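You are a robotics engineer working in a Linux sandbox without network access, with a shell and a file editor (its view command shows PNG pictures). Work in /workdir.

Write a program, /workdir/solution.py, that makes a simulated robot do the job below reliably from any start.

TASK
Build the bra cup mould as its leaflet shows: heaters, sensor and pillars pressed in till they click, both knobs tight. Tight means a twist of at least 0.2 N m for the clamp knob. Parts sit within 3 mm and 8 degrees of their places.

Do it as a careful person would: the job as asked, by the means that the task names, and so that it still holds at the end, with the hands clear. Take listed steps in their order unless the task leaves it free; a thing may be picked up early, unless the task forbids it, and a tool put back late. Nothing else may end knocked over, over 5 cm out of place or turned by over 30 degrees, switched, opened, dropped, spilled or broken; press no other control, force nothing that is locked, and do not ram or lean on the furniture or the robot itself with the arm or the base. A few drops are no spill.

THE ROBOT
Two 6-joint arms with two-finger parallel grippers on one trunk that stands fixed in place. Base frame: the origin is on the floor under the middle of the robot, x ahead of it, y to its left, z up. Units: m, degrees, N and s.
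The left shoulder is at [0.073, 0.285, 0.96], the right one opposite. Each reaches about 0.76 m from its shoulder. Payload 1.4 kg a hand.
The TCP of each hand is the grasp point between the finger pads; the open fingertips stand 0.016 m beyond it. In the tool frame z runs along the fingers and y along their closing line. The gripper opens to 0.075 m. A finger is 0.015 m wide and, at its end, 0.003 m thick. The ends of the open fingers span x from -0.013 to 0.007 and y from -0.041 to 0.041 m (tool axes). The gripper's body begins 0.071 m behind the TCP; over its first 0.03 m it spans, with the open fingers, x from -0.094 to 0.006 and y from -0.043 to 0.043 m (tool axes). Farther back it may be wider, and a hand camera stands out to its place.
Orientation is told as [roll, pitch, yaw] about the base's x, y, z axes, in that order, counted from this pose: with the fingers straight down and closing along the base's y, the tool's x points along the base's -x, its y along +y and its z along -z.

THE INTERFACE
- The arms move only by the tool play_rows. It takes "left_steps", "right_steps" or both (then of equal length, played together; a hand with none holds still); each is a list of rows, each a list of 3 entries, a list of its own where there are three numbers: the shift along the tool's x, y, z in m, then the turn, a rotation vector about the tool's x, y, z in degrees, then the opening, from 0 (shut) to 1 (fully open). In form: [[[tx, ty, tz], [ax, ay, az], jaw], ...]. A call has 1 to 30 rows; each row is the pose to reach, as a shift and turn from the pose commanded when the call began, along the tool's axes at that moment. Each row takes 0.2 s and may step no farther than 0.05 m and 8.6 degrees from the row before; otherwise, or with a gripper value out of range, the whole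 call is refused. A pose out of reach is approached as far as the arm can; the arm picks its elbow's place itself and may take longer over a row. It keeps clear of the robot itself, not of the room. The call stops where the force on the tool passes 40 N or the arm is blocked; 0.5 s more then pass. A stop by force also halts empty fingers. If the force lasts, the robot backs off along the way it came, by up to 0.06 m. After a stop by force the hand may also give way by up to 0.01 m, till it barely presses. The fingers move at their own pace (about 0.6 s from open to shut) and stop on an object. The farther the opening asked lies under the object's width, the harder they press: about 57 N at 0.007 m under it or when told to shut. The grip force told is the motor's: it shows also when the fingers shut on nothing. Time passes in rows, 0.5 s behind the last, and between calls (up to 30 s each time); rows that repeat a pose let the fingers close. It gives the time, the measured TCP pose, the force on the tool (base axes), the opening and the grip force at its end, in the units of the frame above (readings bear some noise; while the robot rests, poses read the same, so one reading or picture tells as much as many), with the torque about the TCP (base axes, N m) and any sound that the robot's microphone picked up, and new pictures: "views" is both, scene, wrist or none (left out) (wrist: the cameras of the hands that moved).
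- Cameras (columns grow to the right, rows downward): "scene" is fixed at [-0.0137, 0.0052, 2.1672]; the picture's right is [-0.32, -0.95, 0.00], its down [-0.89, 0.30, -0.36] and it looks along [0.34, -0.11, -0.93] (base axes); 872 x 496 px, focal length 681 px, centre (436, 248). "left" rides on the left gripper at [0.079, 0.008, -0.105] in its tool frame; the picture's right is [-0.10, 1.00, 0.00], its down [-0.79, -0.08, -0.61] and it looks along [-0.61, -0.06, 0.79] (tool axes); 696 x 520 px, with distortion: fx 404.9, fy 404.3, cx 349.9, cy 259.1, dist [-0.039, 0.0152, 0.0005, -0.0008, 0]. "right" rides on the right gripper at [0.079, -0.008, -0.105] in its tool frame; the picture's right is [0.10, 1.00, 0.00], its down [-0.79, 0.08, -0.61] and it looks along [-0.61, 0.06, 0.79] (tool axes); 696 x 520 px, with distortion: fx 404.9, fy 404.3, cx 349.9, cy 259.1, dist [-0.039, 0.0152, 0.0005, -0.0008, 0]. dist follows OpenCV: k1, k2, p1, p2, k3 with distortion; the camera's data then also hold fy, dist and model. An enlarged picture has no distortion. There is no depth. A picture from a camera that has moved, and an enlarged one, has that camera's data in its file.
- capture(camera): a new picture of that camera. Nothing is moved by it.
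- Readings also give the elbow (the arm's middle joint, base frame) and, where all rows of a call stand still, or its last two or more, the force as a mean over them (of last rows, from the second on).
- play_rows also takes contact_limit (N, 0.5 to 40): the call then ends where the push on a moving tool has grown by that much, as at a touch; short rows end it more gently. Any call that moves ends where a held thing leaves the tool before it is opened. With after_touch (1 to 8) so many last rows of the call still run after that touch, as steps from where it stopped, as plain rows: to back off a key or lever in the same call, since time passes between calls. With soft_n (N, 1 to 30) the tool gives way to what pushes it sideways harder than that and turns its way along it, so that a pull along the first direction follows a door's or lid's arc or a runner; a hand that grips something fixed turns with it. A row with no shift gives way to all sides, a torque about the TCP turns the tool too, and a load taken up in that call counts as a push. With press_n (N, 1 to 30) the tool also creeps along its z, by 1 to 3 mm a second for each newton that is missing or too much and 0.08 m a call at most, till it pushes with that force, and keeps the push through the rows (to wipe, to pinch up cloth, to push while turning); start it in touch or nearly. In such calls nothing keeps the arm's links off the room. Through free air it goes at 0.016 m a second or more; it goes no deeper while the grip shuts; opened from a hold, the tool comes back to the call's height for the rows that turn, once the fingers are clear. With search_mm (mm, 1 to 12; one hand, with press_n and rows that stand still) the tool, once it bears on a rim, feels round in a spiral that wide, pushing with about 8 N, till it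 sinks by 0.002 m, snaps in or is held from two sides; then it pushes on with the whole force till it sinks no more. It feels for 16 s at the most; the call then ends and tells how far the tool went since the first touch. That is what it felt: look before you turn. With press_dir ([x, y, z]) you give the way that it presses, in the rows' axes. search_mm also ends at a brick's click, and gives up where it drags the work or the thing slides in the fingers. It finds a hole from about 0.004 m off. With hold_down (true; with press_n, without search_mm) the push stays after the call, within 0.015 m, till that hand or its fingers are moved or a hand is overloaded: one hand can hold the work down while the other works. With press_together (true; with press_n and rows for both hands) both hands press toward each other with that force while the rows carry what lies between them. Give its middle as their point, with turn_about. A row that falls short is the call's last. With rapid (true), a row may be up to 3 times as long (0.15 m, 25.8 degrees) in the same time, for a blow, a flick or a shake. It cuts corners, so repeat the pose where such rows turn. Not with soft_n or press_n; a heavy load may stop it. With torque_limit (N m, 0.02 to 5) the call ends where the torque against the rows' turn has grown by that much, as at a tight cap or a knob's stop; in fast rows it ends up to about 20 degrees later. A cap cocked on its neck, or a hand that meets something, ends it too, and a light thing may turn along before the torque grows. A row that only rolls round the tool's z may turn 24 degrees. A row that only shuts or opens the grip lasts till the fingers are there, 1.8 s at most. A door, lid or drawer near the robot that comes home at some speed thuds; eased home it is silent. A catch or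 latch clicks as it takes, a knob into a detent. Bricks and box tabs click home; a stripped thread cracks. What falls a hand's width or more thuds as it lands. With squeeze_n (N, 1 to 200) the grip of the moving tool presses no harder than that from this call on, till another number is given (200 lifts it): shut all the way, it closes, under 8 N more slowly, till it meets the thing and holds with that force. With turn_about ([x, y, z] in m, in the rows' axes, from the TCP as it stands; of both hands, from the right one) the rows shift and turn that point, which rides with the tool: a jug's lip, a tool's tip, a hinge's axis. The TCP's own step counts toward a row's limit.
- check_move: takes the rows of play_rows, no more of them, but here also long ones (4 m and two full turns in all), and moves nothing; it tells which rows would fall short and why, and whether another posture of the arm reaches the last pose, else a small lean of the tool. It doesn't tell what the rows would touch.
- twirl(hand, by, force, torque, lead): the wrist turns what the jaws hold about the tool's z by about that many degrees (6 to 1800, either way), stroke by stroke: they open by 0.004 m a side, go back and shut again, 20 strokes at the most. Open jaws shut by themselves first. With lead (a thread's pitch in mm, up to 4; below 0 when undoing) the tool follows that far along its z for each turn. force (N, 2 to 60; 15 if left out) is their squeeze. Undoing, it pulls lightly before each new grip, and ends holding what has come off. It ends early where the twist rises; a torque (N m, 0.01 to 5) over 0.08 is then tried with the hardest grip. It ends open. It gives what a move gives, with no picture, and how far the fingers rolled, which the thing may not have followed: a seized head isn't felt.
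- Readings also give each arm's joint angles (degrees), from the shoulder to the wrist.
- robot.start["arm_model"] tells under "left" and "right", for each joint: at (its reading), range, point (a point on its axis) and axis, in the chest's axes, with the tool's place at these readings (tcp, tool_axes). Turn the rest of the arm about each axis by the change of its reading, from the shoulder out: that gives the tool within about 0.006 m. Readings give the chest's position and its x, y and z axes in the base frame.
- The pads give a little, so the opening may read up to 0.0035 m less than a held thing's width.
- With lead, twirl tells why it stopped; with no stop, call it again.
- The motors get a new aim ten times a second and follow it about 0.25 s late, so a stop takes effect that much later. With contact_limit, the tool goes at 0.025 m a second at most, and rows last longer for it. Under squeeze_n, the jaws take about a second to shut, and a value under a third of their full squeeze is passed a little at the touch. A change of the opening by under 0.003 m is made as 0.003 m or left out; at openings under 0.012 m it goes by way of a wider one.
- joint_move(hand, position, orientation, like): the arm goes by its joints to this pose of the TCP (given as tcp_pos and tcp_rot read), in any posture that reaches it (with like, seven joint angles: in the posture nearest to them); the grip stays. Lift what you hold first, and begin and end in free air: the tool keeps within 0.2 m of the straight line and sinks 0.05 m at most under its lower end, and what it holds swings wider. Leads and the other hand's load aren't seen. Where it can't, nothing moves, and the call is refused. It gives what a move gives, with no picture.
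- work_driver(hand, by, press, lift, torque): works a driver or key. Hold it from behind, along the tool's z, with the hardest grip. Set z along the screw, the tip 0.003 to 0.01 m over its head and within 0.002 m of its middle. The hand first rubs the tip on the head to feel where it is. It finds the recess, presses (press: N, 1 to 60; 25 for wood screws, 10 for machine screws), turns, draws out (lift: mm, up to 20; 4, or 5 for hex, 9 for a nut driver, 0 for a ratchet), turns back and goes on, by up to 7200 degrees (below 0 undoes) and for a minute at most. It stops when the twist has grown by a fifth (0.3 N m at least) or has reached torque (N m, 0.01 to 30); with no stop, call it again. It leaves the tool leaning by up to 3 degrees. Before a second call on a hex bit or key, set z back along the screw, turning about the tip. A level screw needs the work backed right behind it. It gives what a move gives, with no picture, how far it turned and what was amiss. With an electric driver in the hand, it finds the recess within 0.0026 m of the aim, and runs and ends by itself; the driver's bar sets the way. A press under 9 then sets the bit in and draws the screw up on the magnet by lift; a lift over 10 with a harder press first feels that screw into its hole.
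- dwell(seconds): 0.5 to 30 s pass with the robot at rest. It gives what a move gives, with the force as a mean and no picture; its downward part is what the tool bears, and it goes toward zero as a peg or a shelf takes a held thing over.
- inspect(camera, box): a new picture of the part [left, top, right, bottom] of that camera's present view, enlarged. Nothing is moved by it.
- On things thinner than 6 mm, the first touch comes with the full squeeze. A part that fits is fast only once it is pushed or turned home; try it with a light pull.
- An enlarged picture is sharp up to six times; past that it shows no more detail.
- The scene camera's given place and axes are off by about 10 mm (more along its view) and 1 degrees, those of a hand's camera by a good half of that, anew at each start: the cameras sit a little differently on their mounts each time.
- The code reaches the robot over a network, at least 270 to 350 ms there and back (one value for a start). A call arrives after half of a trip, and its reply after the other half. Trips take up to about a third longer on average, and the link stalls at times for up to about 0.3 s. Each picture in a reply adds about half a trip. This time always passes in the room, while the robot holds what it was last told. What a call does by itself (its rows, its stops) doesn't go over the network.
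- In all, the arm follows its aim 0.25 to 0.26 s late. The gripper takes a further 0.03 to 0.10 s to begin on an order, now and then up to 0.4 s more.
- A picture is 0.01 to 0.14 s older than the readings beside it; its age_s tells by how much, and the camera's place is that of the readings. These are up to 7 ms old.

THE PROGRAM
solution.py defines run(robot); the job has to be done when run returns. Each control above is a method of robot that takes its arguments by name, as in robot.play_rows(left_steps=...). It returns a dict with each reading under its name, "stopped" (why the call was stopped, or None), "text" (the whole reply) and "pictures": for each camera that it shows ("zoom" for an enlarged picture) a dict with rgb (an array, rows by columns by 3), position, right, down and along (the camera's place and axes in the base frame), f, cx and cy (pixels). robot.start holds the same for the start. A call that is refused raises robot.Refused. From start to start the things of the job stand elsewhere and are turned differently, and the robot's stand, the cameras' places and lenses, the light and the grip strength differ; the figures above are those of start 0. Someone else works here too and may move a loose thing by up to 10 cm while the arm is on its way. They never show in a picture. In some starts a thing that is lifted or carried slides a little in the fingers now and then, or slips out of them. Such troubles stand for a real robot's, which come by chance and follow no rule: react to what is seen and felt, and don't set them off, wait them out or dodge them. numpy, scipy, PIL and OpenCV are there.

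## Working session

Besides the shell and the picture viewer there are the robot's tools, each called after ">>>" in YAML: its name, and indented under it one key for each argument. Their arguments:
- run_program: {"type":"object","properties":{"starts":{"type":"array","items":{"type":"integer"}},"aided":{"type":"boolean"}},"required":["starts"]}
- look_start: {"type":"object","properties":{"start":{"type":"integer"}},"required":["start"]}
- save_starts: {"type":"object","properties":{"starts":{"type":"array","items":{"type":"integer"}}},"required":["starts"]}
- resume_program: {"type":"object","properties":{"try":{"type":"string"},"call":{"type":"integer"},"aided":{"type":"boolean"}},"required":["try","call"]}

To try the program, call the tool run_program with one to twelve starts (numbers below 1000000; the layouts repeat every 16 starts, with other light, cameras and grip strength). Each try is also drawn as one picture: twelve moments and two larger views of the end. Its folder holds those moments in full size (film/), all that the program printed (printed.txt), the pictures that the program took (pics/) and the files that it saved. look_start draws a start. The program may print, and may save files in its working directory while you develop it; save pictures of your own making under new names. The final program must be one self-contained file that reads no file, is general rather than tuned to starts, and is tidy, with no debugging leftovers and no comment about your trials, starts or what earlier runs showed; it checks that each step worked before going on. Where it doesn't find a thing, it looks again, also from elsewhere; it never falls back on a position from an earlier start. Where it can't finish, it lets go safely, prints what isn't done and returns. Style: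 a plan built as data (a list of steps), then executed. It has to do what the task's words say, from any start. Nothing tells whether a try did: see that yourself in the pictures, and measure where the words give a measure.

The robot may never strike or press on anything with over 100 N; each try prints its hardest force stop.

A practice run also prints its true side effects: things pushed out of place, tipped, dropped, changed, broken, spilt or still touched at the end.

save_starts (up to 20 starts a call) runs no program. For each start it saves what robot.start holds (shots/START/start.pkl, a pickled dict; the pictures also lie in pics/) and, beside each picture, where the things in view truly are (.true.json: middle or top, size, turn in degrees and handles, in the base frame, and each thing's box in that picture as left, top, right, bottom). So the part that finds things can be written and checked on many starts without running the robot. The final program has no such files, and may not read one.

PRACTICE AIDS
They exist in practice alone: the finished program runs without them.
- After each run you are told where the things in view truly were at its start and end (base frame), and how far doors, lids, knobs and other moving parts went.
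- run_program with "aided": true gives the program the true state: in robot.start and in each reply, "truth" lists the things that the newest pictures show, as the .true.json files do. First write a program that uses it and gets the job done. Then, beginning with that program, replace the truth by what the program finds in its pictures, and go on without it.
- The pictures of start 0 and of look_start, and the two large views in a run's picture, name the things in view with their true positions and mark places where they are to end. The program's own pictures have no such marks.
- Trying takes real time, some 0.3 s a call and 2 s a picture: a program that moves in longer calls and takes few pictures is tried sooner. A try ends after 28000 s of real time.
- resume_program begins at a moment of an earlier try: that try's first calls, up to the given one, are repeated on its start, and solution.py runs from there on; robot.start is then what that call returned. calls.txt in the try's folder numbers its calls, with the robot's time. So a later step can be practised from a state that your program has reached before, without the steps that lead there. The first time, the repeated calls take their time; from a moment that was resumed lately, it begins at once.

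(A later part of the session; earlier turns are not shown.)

```bash
cd /workdir; cat dev/src/60_bench.py
```

```text
# ------------------------------------------------------------------ the bench


class Bench:
    """What is known of the work table, and how the arms move over it and look at it."""

    def __init__(self, robot):
        self.arms = [Arm(robot, side) for side in ("right", "left")]
        self.mould = self.table = None
        self.front = -0.2
        self.leaflet = Solids()
        self.unknown = box((0.22, 1.2), (-1.0, 0.7), (TABLE, 0.85))
        self.things = []
        self.spots = self.bare = self.rack_home = None
        self.table_tones = {arm.side: [] for arm in self.arms}
        self.last_pictures = {}
        self.chance = np.random.default_rng(0)
        self.setbacks, self.troubled = 0, False

    def loose(self, kind):
        return [thing for thing in self.things if thing.kind is kind and not thing.done]

    def fitted(self, kind):
        return sum(thing.kind is kind and thing.done for thing in self.things)

    @contextlib.contextmanager
    def supposing(self, without=(), more=()):
        """For a while, take it that some things are gone and others are there."""
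        things = self.things
        self.things = [thing for thing in things if thing not in without] + list(more)
        try:
            yield
        finally:
            self.things = things

    def guests(self, host):
        return [thing for thing in self.things if thing.host is host]

    def solids(self, without=()):
        """Everything on the table."""
        return sum((thing.solids for thing in self.things if thing not in without and not self.holder(thing)), self.leaflet)

    def holder(self, thing):
        return next((arm for arm in self.arms if arm.held is thing), None)

    def other(self, arm):
        return self.arms[arm is self.arms[0]]

    def nearest_arm(self, point):
        """The arm to look at a point with: a near one, and rather the one that is at work."""
        return min(self.arms, key=lambda arm: np.linalg.norm(point - arm.base[:3, 3]) + 0.12 * self.folded(arm))

    def folded(self, arm):
        return np.abs(arm.joints - arm.rest).max() < 8 * DEG

    def obstacles(self, arm, without=()):
        """All but the table top that this arm has to keep off."""
        edge = min(0.18, self.table[0, 3] + self.front - 0.05) if self.mould else 0.18
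        platform = box((-0.2, edge), (-0.47, 0.47), (0.835, 0.9))
        solids = TRUNK + platform + berth(self.other(arm), self.other(arm).rest) + self.unknown + self.solids(without)
        return solids + NEIGHBOURS.at(self.table) if self.mould else solids

    def on_table(self, points, margin=0.0):
        x, y, _ = apply(inverse(self.table), points).T
        return (x > self.front + margin) & (x < self.front + TABLE_DEPTH - margin) & (y > margin - 0.68) & (y < 0.51 - margin)

    def set_pose(self, thing, T):
        """Note a thing's pose; what sits in it goes along."""
        for guest in self.guests(thing):
            guest.pose = T @ inverse(thing.pose) @ guest.pose
        thing.pose = T

    def shape_of(self, host):
        shape = host.kind.shape
        for guest in self.guests(host):
            shape = shape.plus(guest.kind.shape, (inverse(host.pose) @ guest.pose)[:3, 3])
        return shape

    # ---- moving

    def travel(self, arm, goals, opening=None):
        """Take an arm through free air to the first of some postures that it can get to."""
        self.fold(self.other(arm))
        self.steer(arm, goals, arm.opening if opening is None else opening)

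    def fold(self, arm):
        if not self.folded(arm):
            self.steer(arm, [arm.rest], arm.opening)

    def steer(self, arm, goals, opening):
        balls, other = laden_balls(arm, max(arm.width, opening)), self.other(arm)
        solids = self.obstacles(arm) + (Solids() if self.folded(other) else berth(other, other.joints))
        for goal in goals[:6]:
            if arm.lost:
                arm.resync()
            path = route(arm, arm.joints, goal, solids, balls, self.chance)
            if path is not None:
                arm.opening = opening
                try:
                    return arm.follow(path)
                except Trouble:
                    if arm.held:
                        raise
        raise Trouble(f"the {arm.side} arm finds no free way")

    def views_of(self, arm, point, nearest):
        """Postures from which the camera looks down at a point, from about as near as told."""
        for farther in (0.0, 0.05, 0.1, 0.2):
            q = viewpoints(arm, [point], (nearest, nearest + 0.04 + farther), (0, 45 + 100 * farther), self.obstacles(arm), self.chance)
            if len(q) > 20:
                break
        return q

    def view(self, arm, thing, nearest, whim=0.0, like=None):
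        """A picture of a thing from a steep and free place, in a posture like the present or a given one, but for a whim."""
        q = self.views_of(arm, thing.middle, nearest)
        like = (arm.joints if like is None else like) + whim * self.chance.normal(size=6)
        cameras = arm.base @ forward(q) @ arm.mount
        others = self.solids([thing, thing.host, *self.guests(thing)])
        hidden = np.mean([others.hide(cameras[:, :3, 3], point, -3 * MM)
                          for point in apply(thing.pose, np.outer([0.2, 0.8], thing.kind.length * Z))], 0)
        self.travel(arm, q[np.argsort(np.linalg.norm(q - like, axis=1) + 2 * cameras[:, 2, 2] + 3 * hidden)], FULL_OPENING)
        return self.look(arm)

    def look(self, arm):
        picture = arm.look().cover(hand_solids(arm.width).at(arm.tool))
        keep(picture, f"p{arm.robot.n}")  # dev
        return picture

    def watch(self, arm, host, point):
        """An enlarged picture, set right by a host, of a point where an arm works; the resting arm takes it, if it can."""
        watcher, shape = self.other(arm), self.shape_of(host)
        wide = self.last_pictures[watcher.side].at(watcher.tool @ watcher.mount)
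        middle, size = wide.project(point), np.array(wide.rgb.shape[1::-1])
        if not (self.folded(watcher) and wide.sees(middle) and np.linalg.norm(point - wide.eye) < 1.0):
            return []
        half = size * np.clip(0.1 / np.linalg.norm(point - wide.eye), 0.1, 0.2)
        middle = np.clip(middle, half, size - half)
        screen = arm_solids(arm, arm.joints, hand_solids(arm.width)) + hand_solids(watcher.width).at(watcher.tool)
        picture = watcher.zoom(np.r_[middle - half, middle + half]).cover(screen)
        keep(picture, f"p{arm.robot.n}")  # dev
        others = self.solids([host] + self.guests(host)) + held_solids(arm)
        offsets = np.stack(grid(*[np.arange(-20, 21, 2) * MM] * 2, [0.0]), 1) @ picture.place[:3, :3].T
        guess = search_outline([picture], shape, host.pose[None], offsets, 1.5 * MM, 1)[0][1]
        fit = fit_outline([picture], shape, guess, freedom([3, 3, 3], [0.4, 0.4, 0.8]), 3 * MM, others)
        log("watch", host.kind.name, round(fit.support, 2), fit.count, mm(difference(fit.pose, host.pose)))  # dev
        if fit.support < 0.4 or fit.count < 60:
            return []
        return [picture.at(host.pose @ inverse(fit.pose) @ picture.place).cover(screen)]

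    # ---- calibrating on the plate

    def see_plate(self, picture, slack):
        """The plate's pose as its holes show in this picture, or None."""
        holes = np.multiply(PLATE_HOLES, MM)
        T, matched = match_holes(picture, holes, PLATE_TOP, slack, self.mould.pose if self.mould else None)
        if len(matched) < 5:
            return None
        points = np.c_[holes[list(matched), :2], np.zeros(len(matched))]
        pixels, twists = np.array(list(matched.values())), freedom([30] * 3, [5] * 3)
        amounts = least_squares(lambda a: np.r_[(picture.project(apply(moved(T, twists @ a), points)) - pixels).ravel(), a],
                                np.zeros(6), loss="soft_l1").x
        fit = fit_outline([picture], PLATE.shape, moved(T, twists @ amounts), freedom([5] * 3, [1.5] * 3), 3 * MM)
        return fit.pose if fit.support > 0.55 else None

    def find_plate(self, arm):
        for x, y in ((0.52, -0.07), (0.45, -0.2), (0.62, -0.1), (0.45, 0.05)) * 2:
            q = viewpoints(arm, [(x, y, PLATE_TOP)], (0.38, 0.44), (15, 45), self.obstacles(arm), self.chance)
            if len(q):
                self.travel(arm, q[np.abs(q - arm.joints).sum(1).argsort()])
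                picture = self.look(arm)
                T = self.see_plate(picture, 0.2)
                if T is not None:
                    self.mould = Thing(PLATE, flat(T, PLATE_TOP), sure=True, done=True)
                    self.things.append(self.mould)
                    arm.calibrate(self.mould.pose @ inverse(T) @ picture.place)
                    self.centre_on(arm)
                    return
        raise Trouble("the plate is not in sight")

    def centre_on(self, arm):
        """Shift and turn the world frame so that this arm's base lies where the robot tells it."""
        change = flat(arm.given_base) @ inverse(flat(arm.base @ rot("z", arm.errors[6])))
        self.mould.pose = change @ self.mould.pose
        arm.views = [(joints, change @ place) for joints, place in arm.views]
        arm.calibrate(arm.views.pop()[1])
        self.table, self.leaflet = self.mould.pose, WIDE_LEAFLET.at(self.mould.pose)

    def calibrate(self, arm, count=9):
        """Look at the plate from postures that differ much and fit the arm's errors; give the pictures."""
        taken, pictures = [arm.joints], []
        for attempt in range(2 * count):
            q = self.views_of(arm, self.mould.middle, 0.36 - 0.035 * min(len(arm.views), 3))
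            novelty = np.linalg.norm((q[:, None] - taken) * [2, 1, 1, 1, 1, 0.5], axis=2).min(1)
            steep = -(arm.base @ forward(q) @ arm.mount)[:, 2, 2]
            self.travel(arm, q[np.argsort(-novelty if arm.views else 0.3 * np.abs(q[:, 4]) - steep - attempt * novelty)])
            taken.append(arm.joints)
            picture = self.look(arm)
            T = self.see_plate(picture, 0.2 if len(arm.views) < 3 else 0.06)
            log(arm.side, attempt, None if T is None else mm(difference(T, self.mould.pose)))  # dev
            if T is not None:
                arm.calibrate(self.mould.pose @ inverse(T) @ picture.place)
                pictures.append(picture)
                if arm is self.arms[0]:
                    self.centre_on(arm)
            if len(arm.views) >= count:
                break
        if len(pictures) < 5:
            raise Trouble(f"the {arm.side} camera does not make out the plate")
        self.last_pictures[arm.side] = pictures[-1]
        arm.rest = watching_posture(arm, self.mould.middle + 0.02 * Z)
        return [p.at(place).cover(p.screen.at(place @ inverse(p.place)))
                for p, (_, place) in zip(pictures, arm.views[-len(pictures):])]

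    def find_leaflet(self, pictures):
        """Place the leaflet, and by it the table's edges."""
        offsets = np.stack(grid(np.arange(-0.05, 0.051, 0.004), np.arange(-0.08, 0.081, 0.005), [0.0]), 1)
        plate = flat(self.mould.pose, TABLE)
        guesses = search_outline(pictures, LEAFLET, plate @ shift(0.148) @ rot("z", np.arange(-10, 11) * DEG), offsets, 3 * MM, 3)
        fit = max((fit_outline(pictures, LEAFLET, T, freedom([3, 3, 1], [0.1, 1, 0.7]), 4 * MM) for _, T in guesses),
                  key=lambda fit: fit.support)
        log("leaflet", fit.support, fit.count, mm(difference(fit.pose, self.mould.pose)))  # dev
        if fit.support > 0.4:
            self.leaflet = LEAFLET.solids.at(flat(fit.pose, TABLE))
        self.front = (inverse(plate) @ fit.pose)[0, 3] - LEAFLET_SETBACK
        spots = np.stack(grid(np.arange(0.1, 1.1, 0.015), np.arange(-1.0, 0.7, 0.015), [TABLE]), 1)
        self.spots = spots[self.on_table(spots, -0.03) & (self.leaflet.distance(spots) > 0.005)]
        self.bare = np.zeros(len(self.spots))

    # ---- finding the parts

    def sight(self, picture, eye, axes):
        """How well a camera like this picture's would show each spot of the table from a place."""
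        rays = self.spots + 0.015 * Z - eye
        length = np.linalg.norm(rays, axis=1)
        pixels = picture.project(picture.eye + rays @ axes @ picture.place[:3, :3].T)
        return (picture.sees(pixels) * picture.sample(picture.open_view, pixels[None])[0]
                * np.clip((-rays[:, 2] / length - 0.35) / 0.35, 0, 1) * np.clip((0.6 - length) / 0.17, 0, 1))

    def scan(self, need, least):
        """Pictures from the places that show most of the spots that need a look."""
        need = need * (self.solids().distance(self.spots + 0.01 * Z) > 0)
        arm = min(self.arms, key=self.folded)
        for _ in range(24):
            options = []
            for hand in (arm, self.other(arm)) if need.max() > 0.3 else ():
                q = viewpoints(hand, self.spots[need > 0.3], (0.3, 0.45), (0, 48), self.obstacles(hand), self.chance)
                for joints, camera in zip(q, hand.base @ forward(q) @ hand.mount):
                    gain = np.minimum(need, self.sight(self.last_pictures[hand.side], camera[:3, 3], camera[:3, :3])).sum()
                    options.append((gain / (1 + 0.08 * np.abs(joints - hand.joints).sum() + 0.6 * (hand is not arm)), hand, joints))
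            if not options or max(option[0] for option in options) < least:
                return
            options.sort(key=lambda option: -option[0])
            arm = options[0][1]
            self.travel(arm, [joints for _, hand, joints in options if hand is arm], FULL_OPENING)
            picture = self.look(arm)
            shown = self.sight(picture, picture.eye, picture.place[:3, :3])
            hidden = self.solids().hide(self.spots + 0.01 * Z, picture.eye)
            need = np.maximum(0, need - shown * np.where(hidden, 0.4, 1.0))
            self.note_table(picture, arm, (shown > 0) & ~hidden)
            yield picture

    def note_table(self, picture, arm, shown):
        """Learn the table's colour, and which of its spots are bare."""
        cells = self.spots[:, None] + np.stack(grid([-5, 0, 5], [-5, 0, 5], [0]), 1) * MM
        tones = picture.sample(picture.tone, picture.project(cells))
        self.table_tones[arm.side].append(tones[shown & self.on_table(self.spots, 0.02) & (np.ptp(tones[:, 4], axis=1) < 0.35), 4])
        known = np.concatenate(self.table_tones[arm.side])
        if len(known):
            arm.table_tone[:] = np.median(known, 0)
        hue = np.sort(np.ptp(tones - arm.table_tone, axis=2), 1)[:, -3]
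        self.bare += shown * np.where(hue < 0.12, 1.0, -1.0)

    def note(self, thing, fit, others):
        """Note a sighted thing, unless it fits badly, lies in something or is known better already."""
        hull = np.r_[skin(thing.solids), [thing.middle]]
        twins = [twin for twin in self.things if twin.kind is thing.kind
                 and (twin.solids.distance(hull).min() < -1.5 * MM or np.linalg.norm(twin.middle - thing.middle) < 0.7 * thing.kind.size)]
        if (fit.support > 0.55 and fit.count > 20 and (thing.host or np.mean(others.distance(hull) < -3 * MM) < 0.02)
                and all(twin.merit < fit.merit and not twin.sure for twin in twins)):
            self.things = [other for other in self.things if other not in twins] + [thing]

    def detect(self, picture, kind, level=TABLE):
        """Note the things of a kind that a picture shows on a level."""
        others = self.solids(self.loose(kind) + (self.loose(DIE_RACK) if kind is DIE else self.loose(DIE) * (kind is DIE_RACK)))
        points = seeds(picture, kind, level)
        points = points[self.on_table(points, -0.04) & (others.distance(points) > 2 * MM)]
        points = points[~others.hide(points, picture.eye)]
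        if level > TABLE:
            points = points[others.distance(points * [1, 1, 0] + level * Z) < 2 * MM]
        for fit in sightings(picture, kind, level, points[:15] if kind.tint and kind is not DIE else points, others):
            thing = Thing(kind, rested(kind, fit.pose) if kind.small else fit.pose, fit.merit)
            if self.on_table(thing.middle[None], -0.015)[0] and (fit.colour > 0.4 or not kind.patch):
                self.note(thing, fit, others)

    def detect_seated(self, picture, kind):
        """Note the things of a kind that a picture shows in seats that were taken to be free."""
        for host in [host for host in self.things if (host.kind, kind) in SEATS]:
            for seat in self.seats(host, kind):
                others = self.solids()
                fit = fit_thing([picture], kind, raised(seat.pose, 1.5 * MM), freedom([1.5, 1.5, 3], [2, 2, 0.5]), 4 * MM, others)
                if fit.colour > 0.4 or not kind.patch:
                    self.note(Thing(kind, seat.pose, fit.merit, host, placed=host is self.mould and self.chance.random() < 0.7), fit, others)

    def surroundings(self, thing):
        """What may hide a thing in a picture."""
        return self.solids([thing] + (self.loose(DIE_RACK) if thing.kind is DIE else []))

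    def place_host(self, host, picture, others=None):
        """Correct the pose of the plate or a rack by a picture; tell whether it shows there."""
        fit = fit_outline([picture], self.shape_of(host), host.pose, freedom([3, 3, 1.5], [0.2, 0.2, 0.8]), 6 * MM,
                          self.solids([host] + self.guests(host)) + (others or Solids()))
        log("host", host.kind.name, round(fit.support, 2), fit.count, mm(difference(fit.pose, host.pose)))  # dev
        if fit.support > 0.45:
            self.set_pose(host, fit.pose)
        return fit.support > 0.45

    def locate(self, host):
        """Find the plate or a rack anew after it has moved."""
        arm, shape = self.nearest_arm(host.middle), self.shape_of(host)
        others = self.solids([host] + self.guests(host))
        offsets = np.stack(grid(*[np.arange(-0.114, 0.115, 0.006)] * 2, [0.0]), 1)
        poses = flat(host.pose, TABLE + host.kind.rests[0][0] * MM) @ rot("z", np.arange(-42, 43, 3) * DEG)
        for attempt in range(4):
            picture = self.view(arm, host, 0.3 + 0.02 * attempt, attempt)
            fits = [fit_outline([picture], shape, T, slack_of(host.kind), 7 * MM, others)
                    for _, T in search_outline([picture], shape, poses, offsets, 4 * MM, 5)]
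            fit = max(fits, key=lambda fit: fit.merit)
            log("locate", host.kind.name, round(fit.support, 2), fit.count, mm(difference(fit.pose, host.pose)))  # dev
            if fit.support > 0.7 - 0.05 * attempt and fit.count > 80:
                host.lost = False
                return self.set_pose(host, fit.pose)
        raise Trouble(f"the {host.kind.name} is not in sight")

    def recheck(self, thing, pictures):
        """Correct a thing's pose by close pictures; tell whether the last one shows it there."""
        kind, others, picture = thing.kind, self.surroundings(thing), pictures[-1]
        if thing.host:
            if not self.place_host(thing.host, picture) and len(pictures) == 1 and thing.host is not self.mould:
                thing.host.lost = True
                raise Trouble(f"the {thing.host.kind.name} is not where it was")
            fit = fit_thing([picture], kind, thing.pose, freedom([1.5, 1.5, 2 if kind in SNAPS else 0.5], [0.5] * 3), 3 * MM, others)
        else:
            fit = refit(pictures, kind, thing.pose, others)
            level = min((TABLE, PLATE_TOP, FRAME_TOP), key=lambda level: abs(skin(thing.solids)[:, 2].min() - level)) if kind.small else TABLE
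            for guess in sightings(picture, kind, level, thing.middle[None], others)[:3] if kind.round else ():
                rival = refit(pictures, kind, guess.pose, others, tries=1)
                if rival.merit > 1.15 * fit.merit:
                    fit = rival
        last = fit_thing([picture], kind, fit.pose, 0.5 * slack_of(kind), 3 * MM, others)
        log("recheck", kind.name, round(fit.support, 2), round(last.support, 2), last.count, round(last.colour, 2), mm(difference(fit.pose, thing.pose)))  # dev
        shows = last.support > (0.4 if len(pictures) == 1 else 0.2)
        if shows:
            thing.sure, thing.pose = True, rested(kind, fit.pose) if kind.small and not thing.host else fit.pose
        return shows

    def missing(self, kind):
        return kind.count - sum(thing.kind is kind and thing.sure for thing in self.things)

    def sift(self, kind, trust, ghosts):
        """Keep the best sighted things of a kind; those with less merit than is trusted have to show from near too."""
        for thing in sorted([thing for thing in self.loose(kind) if not thing.sure], key=lambda thing: -thing.merit):
            if self.missing(kind) > 0 and sum(np.linalg.norm(thing.middle - ghost) < 0.01 for ghost in ghosts) < 2:
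                thing.sure = thing.merit > trust or self.recheck(thing, [self.view(self.nearest_arm(thing.middle), thing, 0.17 + kind.size, 0.3)])
                log("sift", kind.name, round(thing.merit, 2), thing.sure, (thing.middle / MM).round())  # dev
            if not thing.sure:
                ghosts.append(thing.middle)
                self.things.remove(thing)

    def survey(self):
        """Look over the whole table, and again for what is missing."""
        pictures = list(self.scan(np.ones(len(self.spots)), 6))
        for kind in (RACK, FRAME, DIE, DIE_RACK, SPRING, KNOB, SENSOR, HEATER):
            for picture in pictures if self.missing(kind) > 0 else ():
                self.detect(picture, kind)
            for thing in self.loose(kind) if not kind.round else ():
                thing.pose = refit(pictures, kind, thing.pose, self.solids(self.loose(kind))).pose
            self.sift(kind, PLAIN, [])
            if kind is DIE_RACK:
                self.unknown = Solids()
            else:
                self.search(kind)
            for rack in self.loose(RACK) if self.rack_home is None else ():
                self.rack_home = rack.pose
                self.things += [Thing(PILLAR, seat.pose, host=rack, sure=True) for seat in self.seats(rack, PILLAR)]
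        log("survey", len(pictures), [(t.kind.name, round(t.merit, 2), (t.middle / MM).round()) for t in self.things])  # dev

    def search(self, kind, near=None):
        """Look for the missing things of a kind: first round a place, if one is given, then all over."""
        distance = np.linalg.norm(self.spots[:, :2] - near[:2], axis=1) if near is not None else np.full(len(self.spots), np.inf)
        ghosts = []
        for need, least in ((distance < 0.15, 2), (distance >= 0, 8), (distance < 0.25, 2)):
            for picture in self.scan(1.0 * need, least) if self.missing(kind) > 0 else ():
                self.detect_seated(picture, kind)
                for level in (TABLE, PLATE_TOP, FRAME_TOP)[:2 + self.fitted(FRAME) if kind in PARTS else 1]:
                    self.detect(picture, kind, level)
                self.sift(kind, np.inf, ghosts)
                if self.missing(kind) <= 0:
                    return

    def seats(self, host, kind):
        """The host's seats for a kind that are still free."""
        places, height, depth = SEATS[host.kind, kind]
        seats = [Place(shift(x * MM, y * MM, height * MM), depth * MM, host) for x, y in places]
        taken = [guest for guest in self.guests(host) if guest.kind is kind or host is not self.mould]
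        return [seat for seat in seats if all(np.linalg.norm((guest.pose - seat.pose)[:2, 3]) > 0.01 for guest in taken)]
```

```bash
cd /workdir; cat dev/src/30_arm.py dev/src/70_planning.py
```

```text
# ------------------------------------------------------------------ the arms

SHOULDER, UPPER_ARM, FOREARM, WRIST, HAND_LENGTH, HAND_OFFSET = 0.02, 0.264, 0.2522, 0.074, 0.1663, 0.044
ELBOW_BEND = 13.76 * DEG
JOINT_RANGE = np.array([[-146, -86.8, 4, -86.8, -86.8, -116.8], [171, 116.8, 174, 86.8, 86.8, 116.8]]) * DEG
STIFFNESS = np.array([80.0, 80.0, 80.0, 10.0, 10.0, 10.0])
FRICTION = np.array([0.24, 0.85, 0.6, 0.4, 0.46, 0.42]) * DEG
AIM_NOISE = 0.35 * DEG
GEAR_GIVE = np.array([0.05, 0.07, 0.03, 0.4, 0.2, 0.0]) * DEG
GEAR_PLAY = np.array([0.2, 0.0, 0.0, 0.08, 0.07, 0.07]) * DEG
PLAY_TORQUE = np.array([0.2, 0.2, 0.2, 0.04, 0.04, 0.04])
LINK_MASSES = np.array([1.24, 0.85, 0.46, 0.35, 0.55])
# How far off may be: the base's place and turn, the joint zeros, the camera's place and turn.
ERROR_SIZES = np.repeat([20 * MM, 1.5 * DEG, 3 * DEG, 3 * DEG, 7 * MM, 0.4 * DEG], 3)
FULL_OPENING = 0.075
FOLDED = np.array([0, -40, 100, 76, 0, 0]) * DEG


def link_frames(q):
    """Frames at the shoulder, the elbow, the two wrist joints and the TCP, in the arm's base."""
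    q = np.moveaxis(q, -1, 0)
    shoulder = rot("z", q[0]) @ shift(SHOULDER) @ rot("y", q[1])
    elbow = shoulder @ shift(z=UPPER_ARM) @ rot("y", q[2] - ELBOW_BEND)
    pitch = elbow @ shift(z=FOREARM) @ rot("y", q[3] + ELBOW_BEND)
    yaw = pitch @ shift(z=WRIST) @ rot("x", q[4])
    return shoulder, elbow, pitch, yaw, yaw @ rot("z", q[5]) @ shift(HAND_OFFSET, 0, HAND_LENGTH)


def forward(q):
    return link_frames(q)[-1]


def backward(T):
    """Joint angles for TCP poses in the arm's base; not a number where out of reach."""
    wrist = (T @ shift(-HAND_OFFSET, 0, -HAND_LENGTH))[..., :3, 3]
    heading = np.arctan2(wrist[..., 1], wrist[..., 0])
    turned = rot("z", -heading) @ T
    pitch = np.arctan2(turned[..., 0, 2], turned[..., 2, 2]) % (2 * np.pi)
    yaw = -np.arcsin(np.clip(turned[..., 1, 2], -1, 1))
    rolled = rot("x", -yaw) @ rot("y", -pitch) @ turned
    out = np.hypot(wrist[..., 0], wrist[..., 1]) - SHOULDER - WRIST * np.sin(pitch)
    up = wrist[..., 2] - WRIST * np.cos(pitch)
    cosine = (out ** 2 + up ** 2 - UPPER_ARM ** 2 - FOREARM ** 2) / (2 * UPPER_ARM * FOREARM)
    bend = np.arccos(np.where(np.abs(cosine) < 1, cosine, np.nan))
    lift = np.arctan2(out, up) - np.arctan2(FOREARM * np.sin(bend), UPPER_ARM + FOREARM * np.cos(bend))
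    return np.stack([heading, lift, bend + ELBOW_BEND, pitch - lift - bend - ELBOW_BEND, yaw,
                     np.arctan2(rolled[..., 1, 0], rolled[..., 0, 0])], -1)


def joint_axes(q):
    """A point on each joint's axis, the axes, and the TCP pose."""
    shoulder, elbow, pitch, yaw, tcp = link_frames(q)
    points = np.array([np.zeros(3)] + [T[:3, 3] for T in (shoulder, elbow, pitch, yaw, yaw)])
    return points, np.array([Z, shoulder[:3, 1], elbow[:3, 1], pitch[:3, 1], yaw[:3, 0], yaw[:3, 2]]), tcp


def jacobian(q):
    points, axes, tcp = joint_axes(q)
    return np.c_[np.cross(axes, tcp[:3, 3] - points), axes].T


def holding_torque(q):
    """The torques with which the motors bear the arm's own weight."""
    p, axes, tcp = joint_axes(q)
    centres = np.array([(p[1] + p[2]) / 2, 0.45 * p[2] + 0.55 * p[3], 0.2 * p[3] + 0.8 * p[4], p[4],
                        p[4] + tcp[:3, :3] @ [0.005, 0, 0.085]])
    arms = np.cross(centres[None] - p[:, None], 9.81 * Z) * LINK_MASSES[:, None]
    return np.triu(np.einsum("jmk,jk->jm", arms, axes), -1).sum(1)


def gear_slip(q, command):
    """How far the links trail what the motors read."""
    torque = STIFFNESS * (command - q) + holding_torque(q)
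    return GEAR_GIVE * torque + GEAR_PLAY * np.tanh(torque / PLAY_TORQUE)


class Arm:
    """One arm: its calibrated kinematics, and moves that allow for its friction and softness.

    Joint angles are those of the links; only `motors` and `command` are as the motors read them.
    """

    def __init__(self, robot, side):
        self.robot, self.side = robot, side
        self.sign = 1 if side == "right" else -1
        self.mirror = np.array([self.sign, 1, 1, 1, self.sign, self.sign])
        self.limits = np.sort(JOINT_RANGE * self.mirror, 0)
        self.given_base = shift(0.06, -0.3 * self.sign, 0.96)
        self.errors, self.views = np.zeros(18), []
        self.read(robot.start)
        self.given_mount = inverse(self.given_base @ forward(self.motors)) @ given_place(robot.start["pictures"][side])
        self.command = self.motors.copy()
        self.opening = FULL_OPENING
        self.lags = np.array([-FRICTION, FRICTION])
        self.rising = np.ones(6, bool)
        self.rest, self.table_tone = FOLDED, np.zeros(3)
        self.held = self.grasp = self.origin = None
        self.loaded = self.lost = False
        self.heard = ""

    def read(self, reply):
        angles = np.delete(reply[self.side + "_joint angles"], 2) - np.array([0, 0, 0, 0, 90, 0])
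        axes = Rotation.from_euler("xyz", reply[self.side + "_tcp_rot"], degrees=True).as_matrix()
        tcp = pose(reply[self.side + "_tcp_pos"], axes) @ rot("y", np.pi)
        self.motors = np.nanmean([angles * DEG * self.mirror, backward(inverse(self.given_base) @ tcp)], 0)
        self.width = reply[self.side + "_width"]
        self.reply = reply

    def call(self, control, **arguments):
        try:
            self.read(getattr(self.robot, control)(**arguments))
        except self.robot.Refused as refusal:
            raise Trouble(f"the {self.side} arm refused a move: {refusal}") from refusal
        self.heard += str(self.reply.get("heard") or "")
        return self.reply

    @property
    def base(self):
        return moved(self.given_base, self.errors[:6])

    @property
    def joints(self):
        return self.motors + self.errors[6:12] - gear_slip(self.motors, self.command)

    @property
    def tool(self):
        return self.base @ forward(self.joints)

    @property
    def mount(self):
        return moved(self.given_mount, self.errors[12:])

    def solve(self, T):
        return backward(inverse(self.base) @ T)

    def room(self, q):
        """The least angle left to a joint's limit; below zero where out of reach."""
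        motors = q - self.errors[6:12]
        room = np.minimum(motors - self.limits[0], self.limits[1] - motors)
        room[..., 2] = np.minimum(room[..., 2], np.minimum(q[..., 2], motors[..., 2]) - ELBOW_BEND - 12 * DEG)
        return np.nan_to_num(room.min(-1), nan=-1.0)

    def calibrate(self, place):
        """Refit the arm's errors, given where its camera truly is now."""
        self.views.append((self.motors - gear_slip(self.motors, self.command), place))
        joints, places = map(np.array, zip(*self.views))

        def misfit(sizes):
            errors = sizes * ERROR_SIZES
            camera = moved(self.given_base, errors[:6]) @ forward(joints + errors[6:12]) @ moved(self.given_mount, errors[12:])
            off = difference(camera @ shift(z=0.2), places @ shift(z=0.2))
            return np.r_[(off / np.repeat([0.5 * MM, 0.12 * DEG], 3)).ravel(), sizes]

        self.errors = least_squares(misfit, self.errors / ERROR_SIZES, loss="soft_l1", f_scale=2.0).x * ERROR_SIZES

    def resync(self):
        """Make the commanded pose known again, by an absolute move to where the arm is."""
        T = self.given_base @ forward(self.motors)
        angles = Rotation.from_matrix((T @ rot("y", np.pi))[:3, :3]).as_euler("xyz", degrees=True)
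        command = self.motors.copy()
        with contextlib.suppress(Trouble):
            self.call("joint_move", hand=self.side, position=T[:3, 3].tolist(), orientation=angles.tolist())
            self.command, self.lost = command, False

    def send(self, commands, **options):
        """Play motor commands as rows, split where they are too long."""
        steps, last = [], self.command
        for command in np.clip(commands, self.limits[0] + 0.3 * DEG, self.limits[1] - 0.3 * DEG):
            command[2] = max(command[2], ELBOW_BEND + 4 * DEG)
            for count in range(1, 80):
                part = np.linspace(last, command, count + 1)
                poses = forward(part)
                twists = difference(poses[1:], poses[:-1])
                if (np.linalg.norm(twists.reshape(-1, 2, 3), axis=2) < [0.045, 8 * DEG]).all():
                    break
            steps += list(part[1:])
            last = command
        while steps:
            twists = difference(inverse(forward(self.command)) @ forward(np.array(steps[:30])), np.eye(4))
            rows = [[t[:3].tolist(), (t[3:] / DEG).tolist(), self.opening / FULL_OPENING]
                    for t in itertools.takewhile(lambda t: np.linalg.norm(t[3:]) < 160 * DEG, twists)]
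            self.call("play_rows", **{self.side + "_steps": rows}, **options)
            self.command, steps = steps[len(rows) - 1], steps[len(rows):]
            if self.reply["stopped"] or "short by" in self.reply["text"]:
                self.command, self.lost = self.motors.copy(), True
                raise Trouble(f"the {self.side} arm was stopped: {self.reply['stopped'] or 'out of reach'}")

    def burden(self, q):
        """The wrench with which the tool bears what it carries."""
        if not self.loaded:
            return np.zeros(6)
        weight = 9.81 * self.held.kind.mass * Z
        lever = forward(q)[:3, :3] @ (inverse(self.grasp.pose) @ shift(z=self.held.kind.middle))[:3, 3]
        return np.r_[weight, np.cross(lever, weight)]

    def follow(self, path, wrench=np.zeros(6), learn=True, opening=None, **options):
        """Lead the links along joint angles, pushing with a wrench (or one for each point), once the fingers have an opening.

        Each motor that has to move is told to go farther by the lag that its friction causes. In free
        air the lag is learnt from where the arm comes to rest.
        """
        last, commands = self.joints, []
        if opening is not None:
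            self.opening, commands = opening, [self.command]
        idle = np.abs(path - last).max(0) < 0.17 * DEG
        for q, push in zip(path, np.broadcast_to(wrench, (len(path), 6))):
            self.rising = np.where(np.abs(q - last) > 0.15 * DEG, q > last, self.rising)
            last = np.where(np.abs(q - last) > 0.15 * DEG, q, last)
            lag = np.where(idle, self.lags.mean(0), np.where(self.rising, self.lags[1], self.lags[0]))
            lag = lag + jacobian(q).T @ (push + self.burden(q)) / STIFFNESS
            commands.append(q - self.errors[6:12] + gear_slip(q, q + lag) + lag)
        self.send(np.array(commands), **options)
        if learn:
            miss = np.clip(path[-1] - self.joints, -2 * DEG, 2 * DEG)
            miss = 0.5 * miss - 0.35 * np.clip(miss, -AIM_NOISE, AIM_NOISE)
            self.lags += miss * np.where([~self.rising, self.rising], 1.0, 0.7)
            middle = np.clip(self.lags.mean(0), -4 * DEG, 4 * DEG)
            half = np.clip((self.lags[1] - self.lags[0]) / 2, 0.5 * FRICTION, 1.6 * FRICTION)
            self.lags = np.array([middle - half, middle + half])

    def reach(self, poses):
        path = self.solve(poses)
        if self.room(path).min() < -0.5 * DEG:
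            raise Trouble(f"the {self.side} arm does not reach")
        return path

    def line(self, T, step=0.015, **options):
        """Move the tool straight to a pose."""
        twist = difference(T, self.tool)
        count = int(max(np.linalg.norm(twist[:3]) / step, np.linalg.norm(twist[3:]) / (5 * DEG))) + 1
        self.follow(self.reach(between(self.tool, T, count)), **options)

    def push(self, poses, forces, way=-Z, **options):
        """Lead the tool through poses where it may touch things, with a force at each; tell whether nothing stopped it."""
        path = self.reach(np.array(poses))
        try:
            self.follow(path, np.outer(np.broadcast_to(forces, len(path)), np.r_[way, 0, 0, 0]), learn=False, **options)
        except Trouble:
            return False
        return True

    def relax(self):
        """Stop pushing, and bear no load."""
        self.loaded = False
        calm = self.motors + self.lags.mean(0)
        with contextlib.suppress(Trouble):
            self.send(np.linspace(self.command, calm, 2 + int(np.abs(calm - self.command).max() / (3 * DEG)))[1:])

    def miss(self, T):
        """How far the fingers are from a pose."""
        twist = difference(T, self.tool)
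        return np.linalg.norm(twist[:3]) + 0.02 * np.linalg.norm(twist[3:])

    def settle(self, T, tolerance=1.5 * MM, tries=3):
        for _ in range(tries):
            if self.miss(T) < tolerance:
                break
            self.line(T)

    def grip(self, opening, **options):
        self.opening = float(np.clip(opening, 0, FULL_OPENING))
        self.send(np.array([self.command]), **options)
        return self.width

    def look(self):
        return Picture.of(self.robot.capture(camera=self.side)["pictures"][self.side], self.tool @ self.mount, self.table_tone)

    def zoom(self, corners):
        """An enlarged picture of a part of what the camera sees."""
        data = self.robot.inspect(camera=self.side, box=[float(v) for v in corners])["pictures"]["zoom"]
        given = self.given_base @ forward(self.motors) @ self.given_mount
        return Picture.of(data, self.tool @ self.mount @ inverse(given) @ given_place(data), self.table_tone)
# ------------------------------------------------------------------ choosing grasps

BACK = shift(z=-0.055)
HOVER = 0.022
LEG_COST = 2.5
NO_ZONE = np.zeros((0, 4))


def zone_gaps(solids, zone):
    """How far each ball of a zone is from some solids."""
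    return solids.distance(zone[:, :3]) - zone[:, 3]


def within_reach(bench, spots):
    """Which spots of the table lie near an arm, and not behind the plate or the rack."""
    walls = sum((rack.solids for rack in bench.loose(RACK)), bench.mould.solids)
    eyes = [np.r_[arm.base[:2, 3], TABLE + 0.01] for arm in bench.arms]
    return np.any([(np.linalg.norm(spots - eye, axis=1) < 0.58) & ~walls.hide(spots + 0.01 * Z, eye) for eye in eyes], 0)


def table_places(bench, thing, rest, keep_off):
    """Bare spots of the table where a thing may rest in a certain way, the roomiest first."""
    kind, spots = thing.kind, bench.spots
    others, low = bench.solids([thing]), keep_off[keep_off[:, 2] - keep_off[:, 3] < TABLE + 0.06]
    flawed = (bench.bare <= 0) & ((thing.solids.distance(spots) > 0.025) | (kind is FRAME))
    gaps = np.min([others.distance(spots + 0.012 * Z, 0.1), others.distance(spots + 0.05 * Z, 0.1),
                   cKDTree(low[:, :2]).query(spots[:, :2])[0] - 0.005,
                   cKDTree(spots[flawed & (bench.on_table(spots, 0.02) | kind.round)]).query(spots)[0] + 0.015], 0)
    middles = spots[bench.on_table(spots, 0.033) & ~flawed & within_reach(bench, spots) & (gaps > 0.02)]
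    rolls = rest[1] == 90
    headings = np.arange(0, 360 if kind.round else 180, 30 if rolls else 360 if kind.round else 10) * DEG
    poses = shift(*middles.T)[:, None] @ rot("z", headings)
    hull = np.unique(np.round(apply(rest_pose(*rest), skin(kind.shape.solids, 0.03))[:, :2], 2), axis=0)
    room = gaps[cKDTree(spots).query(apply(poses, np.c_[hull, np.zeros(len(hull))]))[1]].min(2)
    room[room <= 0.012] = 0
    while room.size and room.max() > 0.012:
        best = np.minimum(room, 0.06).mean(1).argmax()
        for T, gap in zip(poses[best], room[best]):
            may_roll_off = rolls and not bench.on_table(apply(T, np.outer([-0.1, 0.1], Y))).all()
            if gap > 0.012:
                yield Place(T @ rest_pose(*rest), cost=2 * np.exp(-gap / 0.02) + 1.5 * may_roll_off + 4 * (kind is PILLAR))
        room[np.linalg.norm(middles - middles[best], axis=1) < 0.1 - 0.3 * kind.size] = 0


def free_places(bench, thing, keep_off=NO_ZONE, hosts=()):
    """Places where a thing may be put down for a while: on the table, or in free holes."""
    kind = thing.kind
    rests = {kind.rests[0], nearest_rest(kind, thing.pose)} if kind.small else kind.rests[:1]
    places = [place for rest in rests for place in table_places(bench, thing, rest, keep_off)]
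    for host in [*bench.loose(RACK), *bench.loose(DIE_RACK), *hosts]:
        if (host.kind, kind) in SEATS:
            places += [replace(seat, cost=0.8) for seat in bench.seats(host, kind)
                       if np.all(zone_gaps(kind.shape.solids.at(seat.pose), keep_off) > 5 * MM)]
    return places


def sunk_depth(thing):
    """How far a thing has to be lifted till it is free of what it may sit in."""
    return SEATS[thing.host.kind, thing.kind][2] * MM + 2 * MM if thing.host else 0.02 * (thing.kind is DIE)


def stations(tools, depth):
    """The tool's poses at a place, drawn back from it, and lifted off it."""
    return np.array([tools, tools @ BACK, raised(tools, depth + HOVER)])


def reach_costs(arm, tools, depths, least=3 * DEG):
    """What it costs an arm to work with its tool at these poses, whatever stands round them."""
    costs = np.full(tools.shape[:-2], np.inf)
    tilt = np.arccos(np.clip(-tools[..., 2, 2], -1, 1))
    corners = np.c_[arm.given_mount[:3, 3], (0, 0.008, 0.012), (0, -0.008, 0.012), (-0.093, 0.02, -0.051), (-0.093, -0.02, -0.051)]
    hopeful = ((tilt < 63 * DEG) & (tools[..., 2, 3] + np.min(tools[..., 2, :3] @ corners, -1) > TABLE)
               & (np.linalg.norm(tools[..., :2, 3] - arm.base[:2, 3], axis=-1) < 0.76))
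    depths = np.broadcast_to(depths, costs.shape)[hopeful]
    room = arm.room(arm.solve(stations(tools[hopeful], depths))).min(0)
    flat_view = np.maximum(0, (tools[hopeful] @ arm.mount)[:, 2, 2] + 0.5)
    costs[hopeful] = np.where(room > least, np.exp(-room / (8 * DEG)) + np.where(depths > 0, 1.0, 0.3)
                              * ((tilt[hopeful] / (45 * DEG)) ** 2 + flat_view), np.inf)
    return costs


def room_costs(bench, arm, thing, grasp, tools, depth, margin=1.5 * MM):
    """What it costs to work with the tool at these poses among all that stands there."""
    costs = reach_costs(arm, tools, depth, (3 if margin else 0.5) * DEG)
    balls = hand_balls(arm, grasp.opening)
    costs[np.min(tools[:, 2, :3] @ balls[:, :3].T - balls[:, 3], 1) + tools[:, 2, 3] < TABLE - 2.7 * MM + margin] = np.inf
    hopeful = np.flatnonzero(np.isfinite(costs))
    if len(hopeful):
        tools = tools[hopeful]
        poses = np.r_[stations(tools, depth), [tools @ shift(z=-0.025), raised(tools, depth / 2 + 0.008)]]
        gaps = clearance(arm, arm.solve(poses.reshape(-1, 4, 4)), bench.obstacles(arm, [thing]), balls).reshape(len(poses), -1).min(0)
        costs[hopeful] += np.where(gaps > margin - 0.7 * MM, 2.5 * np.exp(-np.maximum(gaps, 0) / (3.5 * MM)), np.inf)
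    return costs


def makeshift_grasps(bench, thing, count=5000):
    """A few grasps, drawn by chance, that just get hold of a small thing where it is awkward to reach."""
    kind, axis, lying = thing.kind, thing.pose[:3, 2], abs(thing.pose[2, 2]) < 0.5
    heading, tilt, roll = bench.chance.uniform([-180, 0, -32], [180, 60, 32], (count, 3)).T * DEG
    tools = tool_axes(heading, tilt, roll * lying)
    along, climbs = np.abs(tools[:, :3, 1] @ axis), np.abs(tools[:, 2, :3]).T
    widths = 2 * kind.radius * np.sqrt(1 - along ** 2) + kind.length * along
    openings = np.round(widths + bench.chance.choice([9 * MM, 14 * MM], count), 3)
    spots = np.where(along > 0.8, kind.length / 2, kind.middle) if lying else kind.length / 2 + np.sign(axis[2]) * (kind.length / 2 - 5 * MM)
    points = thing.pose[:3, 3] + np.outer(spots * np.ones(count), axis)
    bites = np.minimum((points[:, 2] - TABLE - 6 * MM * climbs[0] - (openings / 2 + 3 * MM) * climbs[1] + 2 * MM * climbs[1]) / climbs[2], 6 * MM)
    tools = shift(*points.T) @ tools @ shift(-1 * MM, 0, bites - 16 * MM)
    fees = 1 + 3 * climbs[1] + 2 * along * np.sqrt(1 - along ** 2) - 100 * bites
    grasps = []
    for arm in bench.arms:
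        costs = np.where((bites > 0) & (openings < FULL_OPENING), fees + reach_costs(arm, tools, 0.0), np.inf)
        hopeful = np.flatnonzero(np.isfinite(costs))
        for k in hopeful[np.argsort(costs[hopeful] + bench.chance.uniform(0, 1, len(hopeful)))][:200]:
            grasp = Grasp(inverse(thing.pose) @ tools[k], widths[k], openings[k], fees[k] + 1, firm=False)
            if len(grasps) < 12 and np.isfinite(room_costs(bench, arm, thing, grasp, tools[k, None], 0.0)[0]):
                grasps.append(grasp)
    return grasps


@dataclass
class Leg:
    """The first carry on a thing's way to one of some goals.

    stands tell the whole way: for each taking and each putting the arm, the grasp and the place.
    """
    thing: Thing
    goals: list
    stands: list
    spin: np.ndarray
    cost: float

    def __post_init__(self):
        self.arm, self.grasp, self.place = self.stands[1]
        self.last = len(self.stands) == 2

    def zones(self):
        """For each stand, balls that fill the room which the hand and the thing need there."""
        for number, (arm, grasp, place) in enumerate(self.stands):
            balls = hand_balls(arm, grasp.opening)
            load = skin(self.thing.kind.shape.solids.at(place.pose)) if number else np.zeros((0, 3))
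            yield np.vstack([np.c_[apply(T, balls[:, :3]), balls[:, 3]] for T in stations(place.tool(grasp), place.depth)]
                            + [np.c_[load, np.zeros(len(load))]])


def plan_leg(bench, thing, goals, stops=(), makeshifts=()):
    """The first leg of the cheapest way that takes a thing to one of the goals, perhaps by way of stops."""
    kind, grasps = thing.kind, [*thing.kind.grasps, *makeshifts]
    places = [Place(thing.pose, sunk_depth(thing)), *goals, *stops]
    poses, depths, fees = (np.array([getattr(place, name) for place in places]) for name in ("pose", "depth", "cost"))
    tools = poses[:, None, None] @ (kind.spins @ np.array([grasp.pose for grasp in grasps])[:, None])
    ways = list(itertools.product(bench.arms, grasps))
    costs = np.concatenate([reach_costs(arm, tools, depths[:, None, None]) for arm in bench.arms], 1)
    costs[np.ix_((np.abs(poses[:, 2, 2] - poses[0, 2, 2]) > 0.5) | (depths > 0), [not grasp.firm for _, grasp in ways])] = np.inf
    whims = np.random.default_rng(bench.setbacks).uniform(0, min(0.4 * bench.setbacks, 1.5), len(ways))
    way_fees = LEG_COST + np.array([grasp.cost for _, grasp in ways]) + whims
    is_goal = np.array([False] + [True] * len(goals) + [False] * len(stops))
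    checked = set()
    for _ in range(600):
        best, ahead = costs.min(2), np.where(is_goal, 0.0, np.inf)
        for _ in range(4):
            arrival = best + (ahead + fees)[:, None]
            departure = best + arrival[1:].min(0) + way_fees
            ahead = np.where(is_goal, 0.0, departure.min(1))
        if not np.isfinite(ahead[0]):
            return None
        chain, at = [], 0
        while not is_goal[at] and len(chain) < 8:
            way = departure[at].argmin()
            chain += [(at, way), (at := 1 + arrival[1:, way].argmin(), way)]
        if checked.issuperset(chain):
            log("plan", kind.name, round(ahead[0], 1), len(checked), " ".join(f"{at}{ways[w][0].side[0]}{w % len(grasps)}:{best[at, w]:.1f}" for at, w in chain))  # dev
            spins = [kind.spins[costs[link].argmin()] for link in chain]
            stands = [(*ways[way], places[at].spun(spin)) for (at, way), spin in zip(chain, spins)]
            return Leg(thing, goals, stands, spins[0], ahead[0])
        for at, way in set(chain) - checked:
            costs[at, way] = room_costs(bench, ways[way][0], thing, ways[way][1], tools[at, way % len(grasps)], depths[at])
            checked.add((at, way))
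    return None


def cheapest(legs):
    return min(filter(None, legs), key=lambda leg: leg.cost, default=None)


def plan_carry(bench, things, goals):
    """The first leg that takes one of the things toward a goal: straight there, unless that is awkward."""
    leg = cheapest(plan_leg(bench, thing, goals) for thing in things if goals)
    if goals and (leg is None or leg.cost > 2 * LEG_COST + 1.5):
        hosts = [bench.mould] if goals[0].host is bench.mould and things[0].kind in SNAPS else []
        stops = {thing: free_places(bench, thing, hosts=hosts) for thing in things}
        leg = cheapest(plan_leg(bench, thing, goals, stops[thing]) for thing in things)
        if leg is None:
            leg = cheapest(plan_leg(bench, thing, goals, stops[thing], makeshift_grasps(bench, thing))
                           for thing in things if thing.kind.small and not thing.host)
    return leg
```

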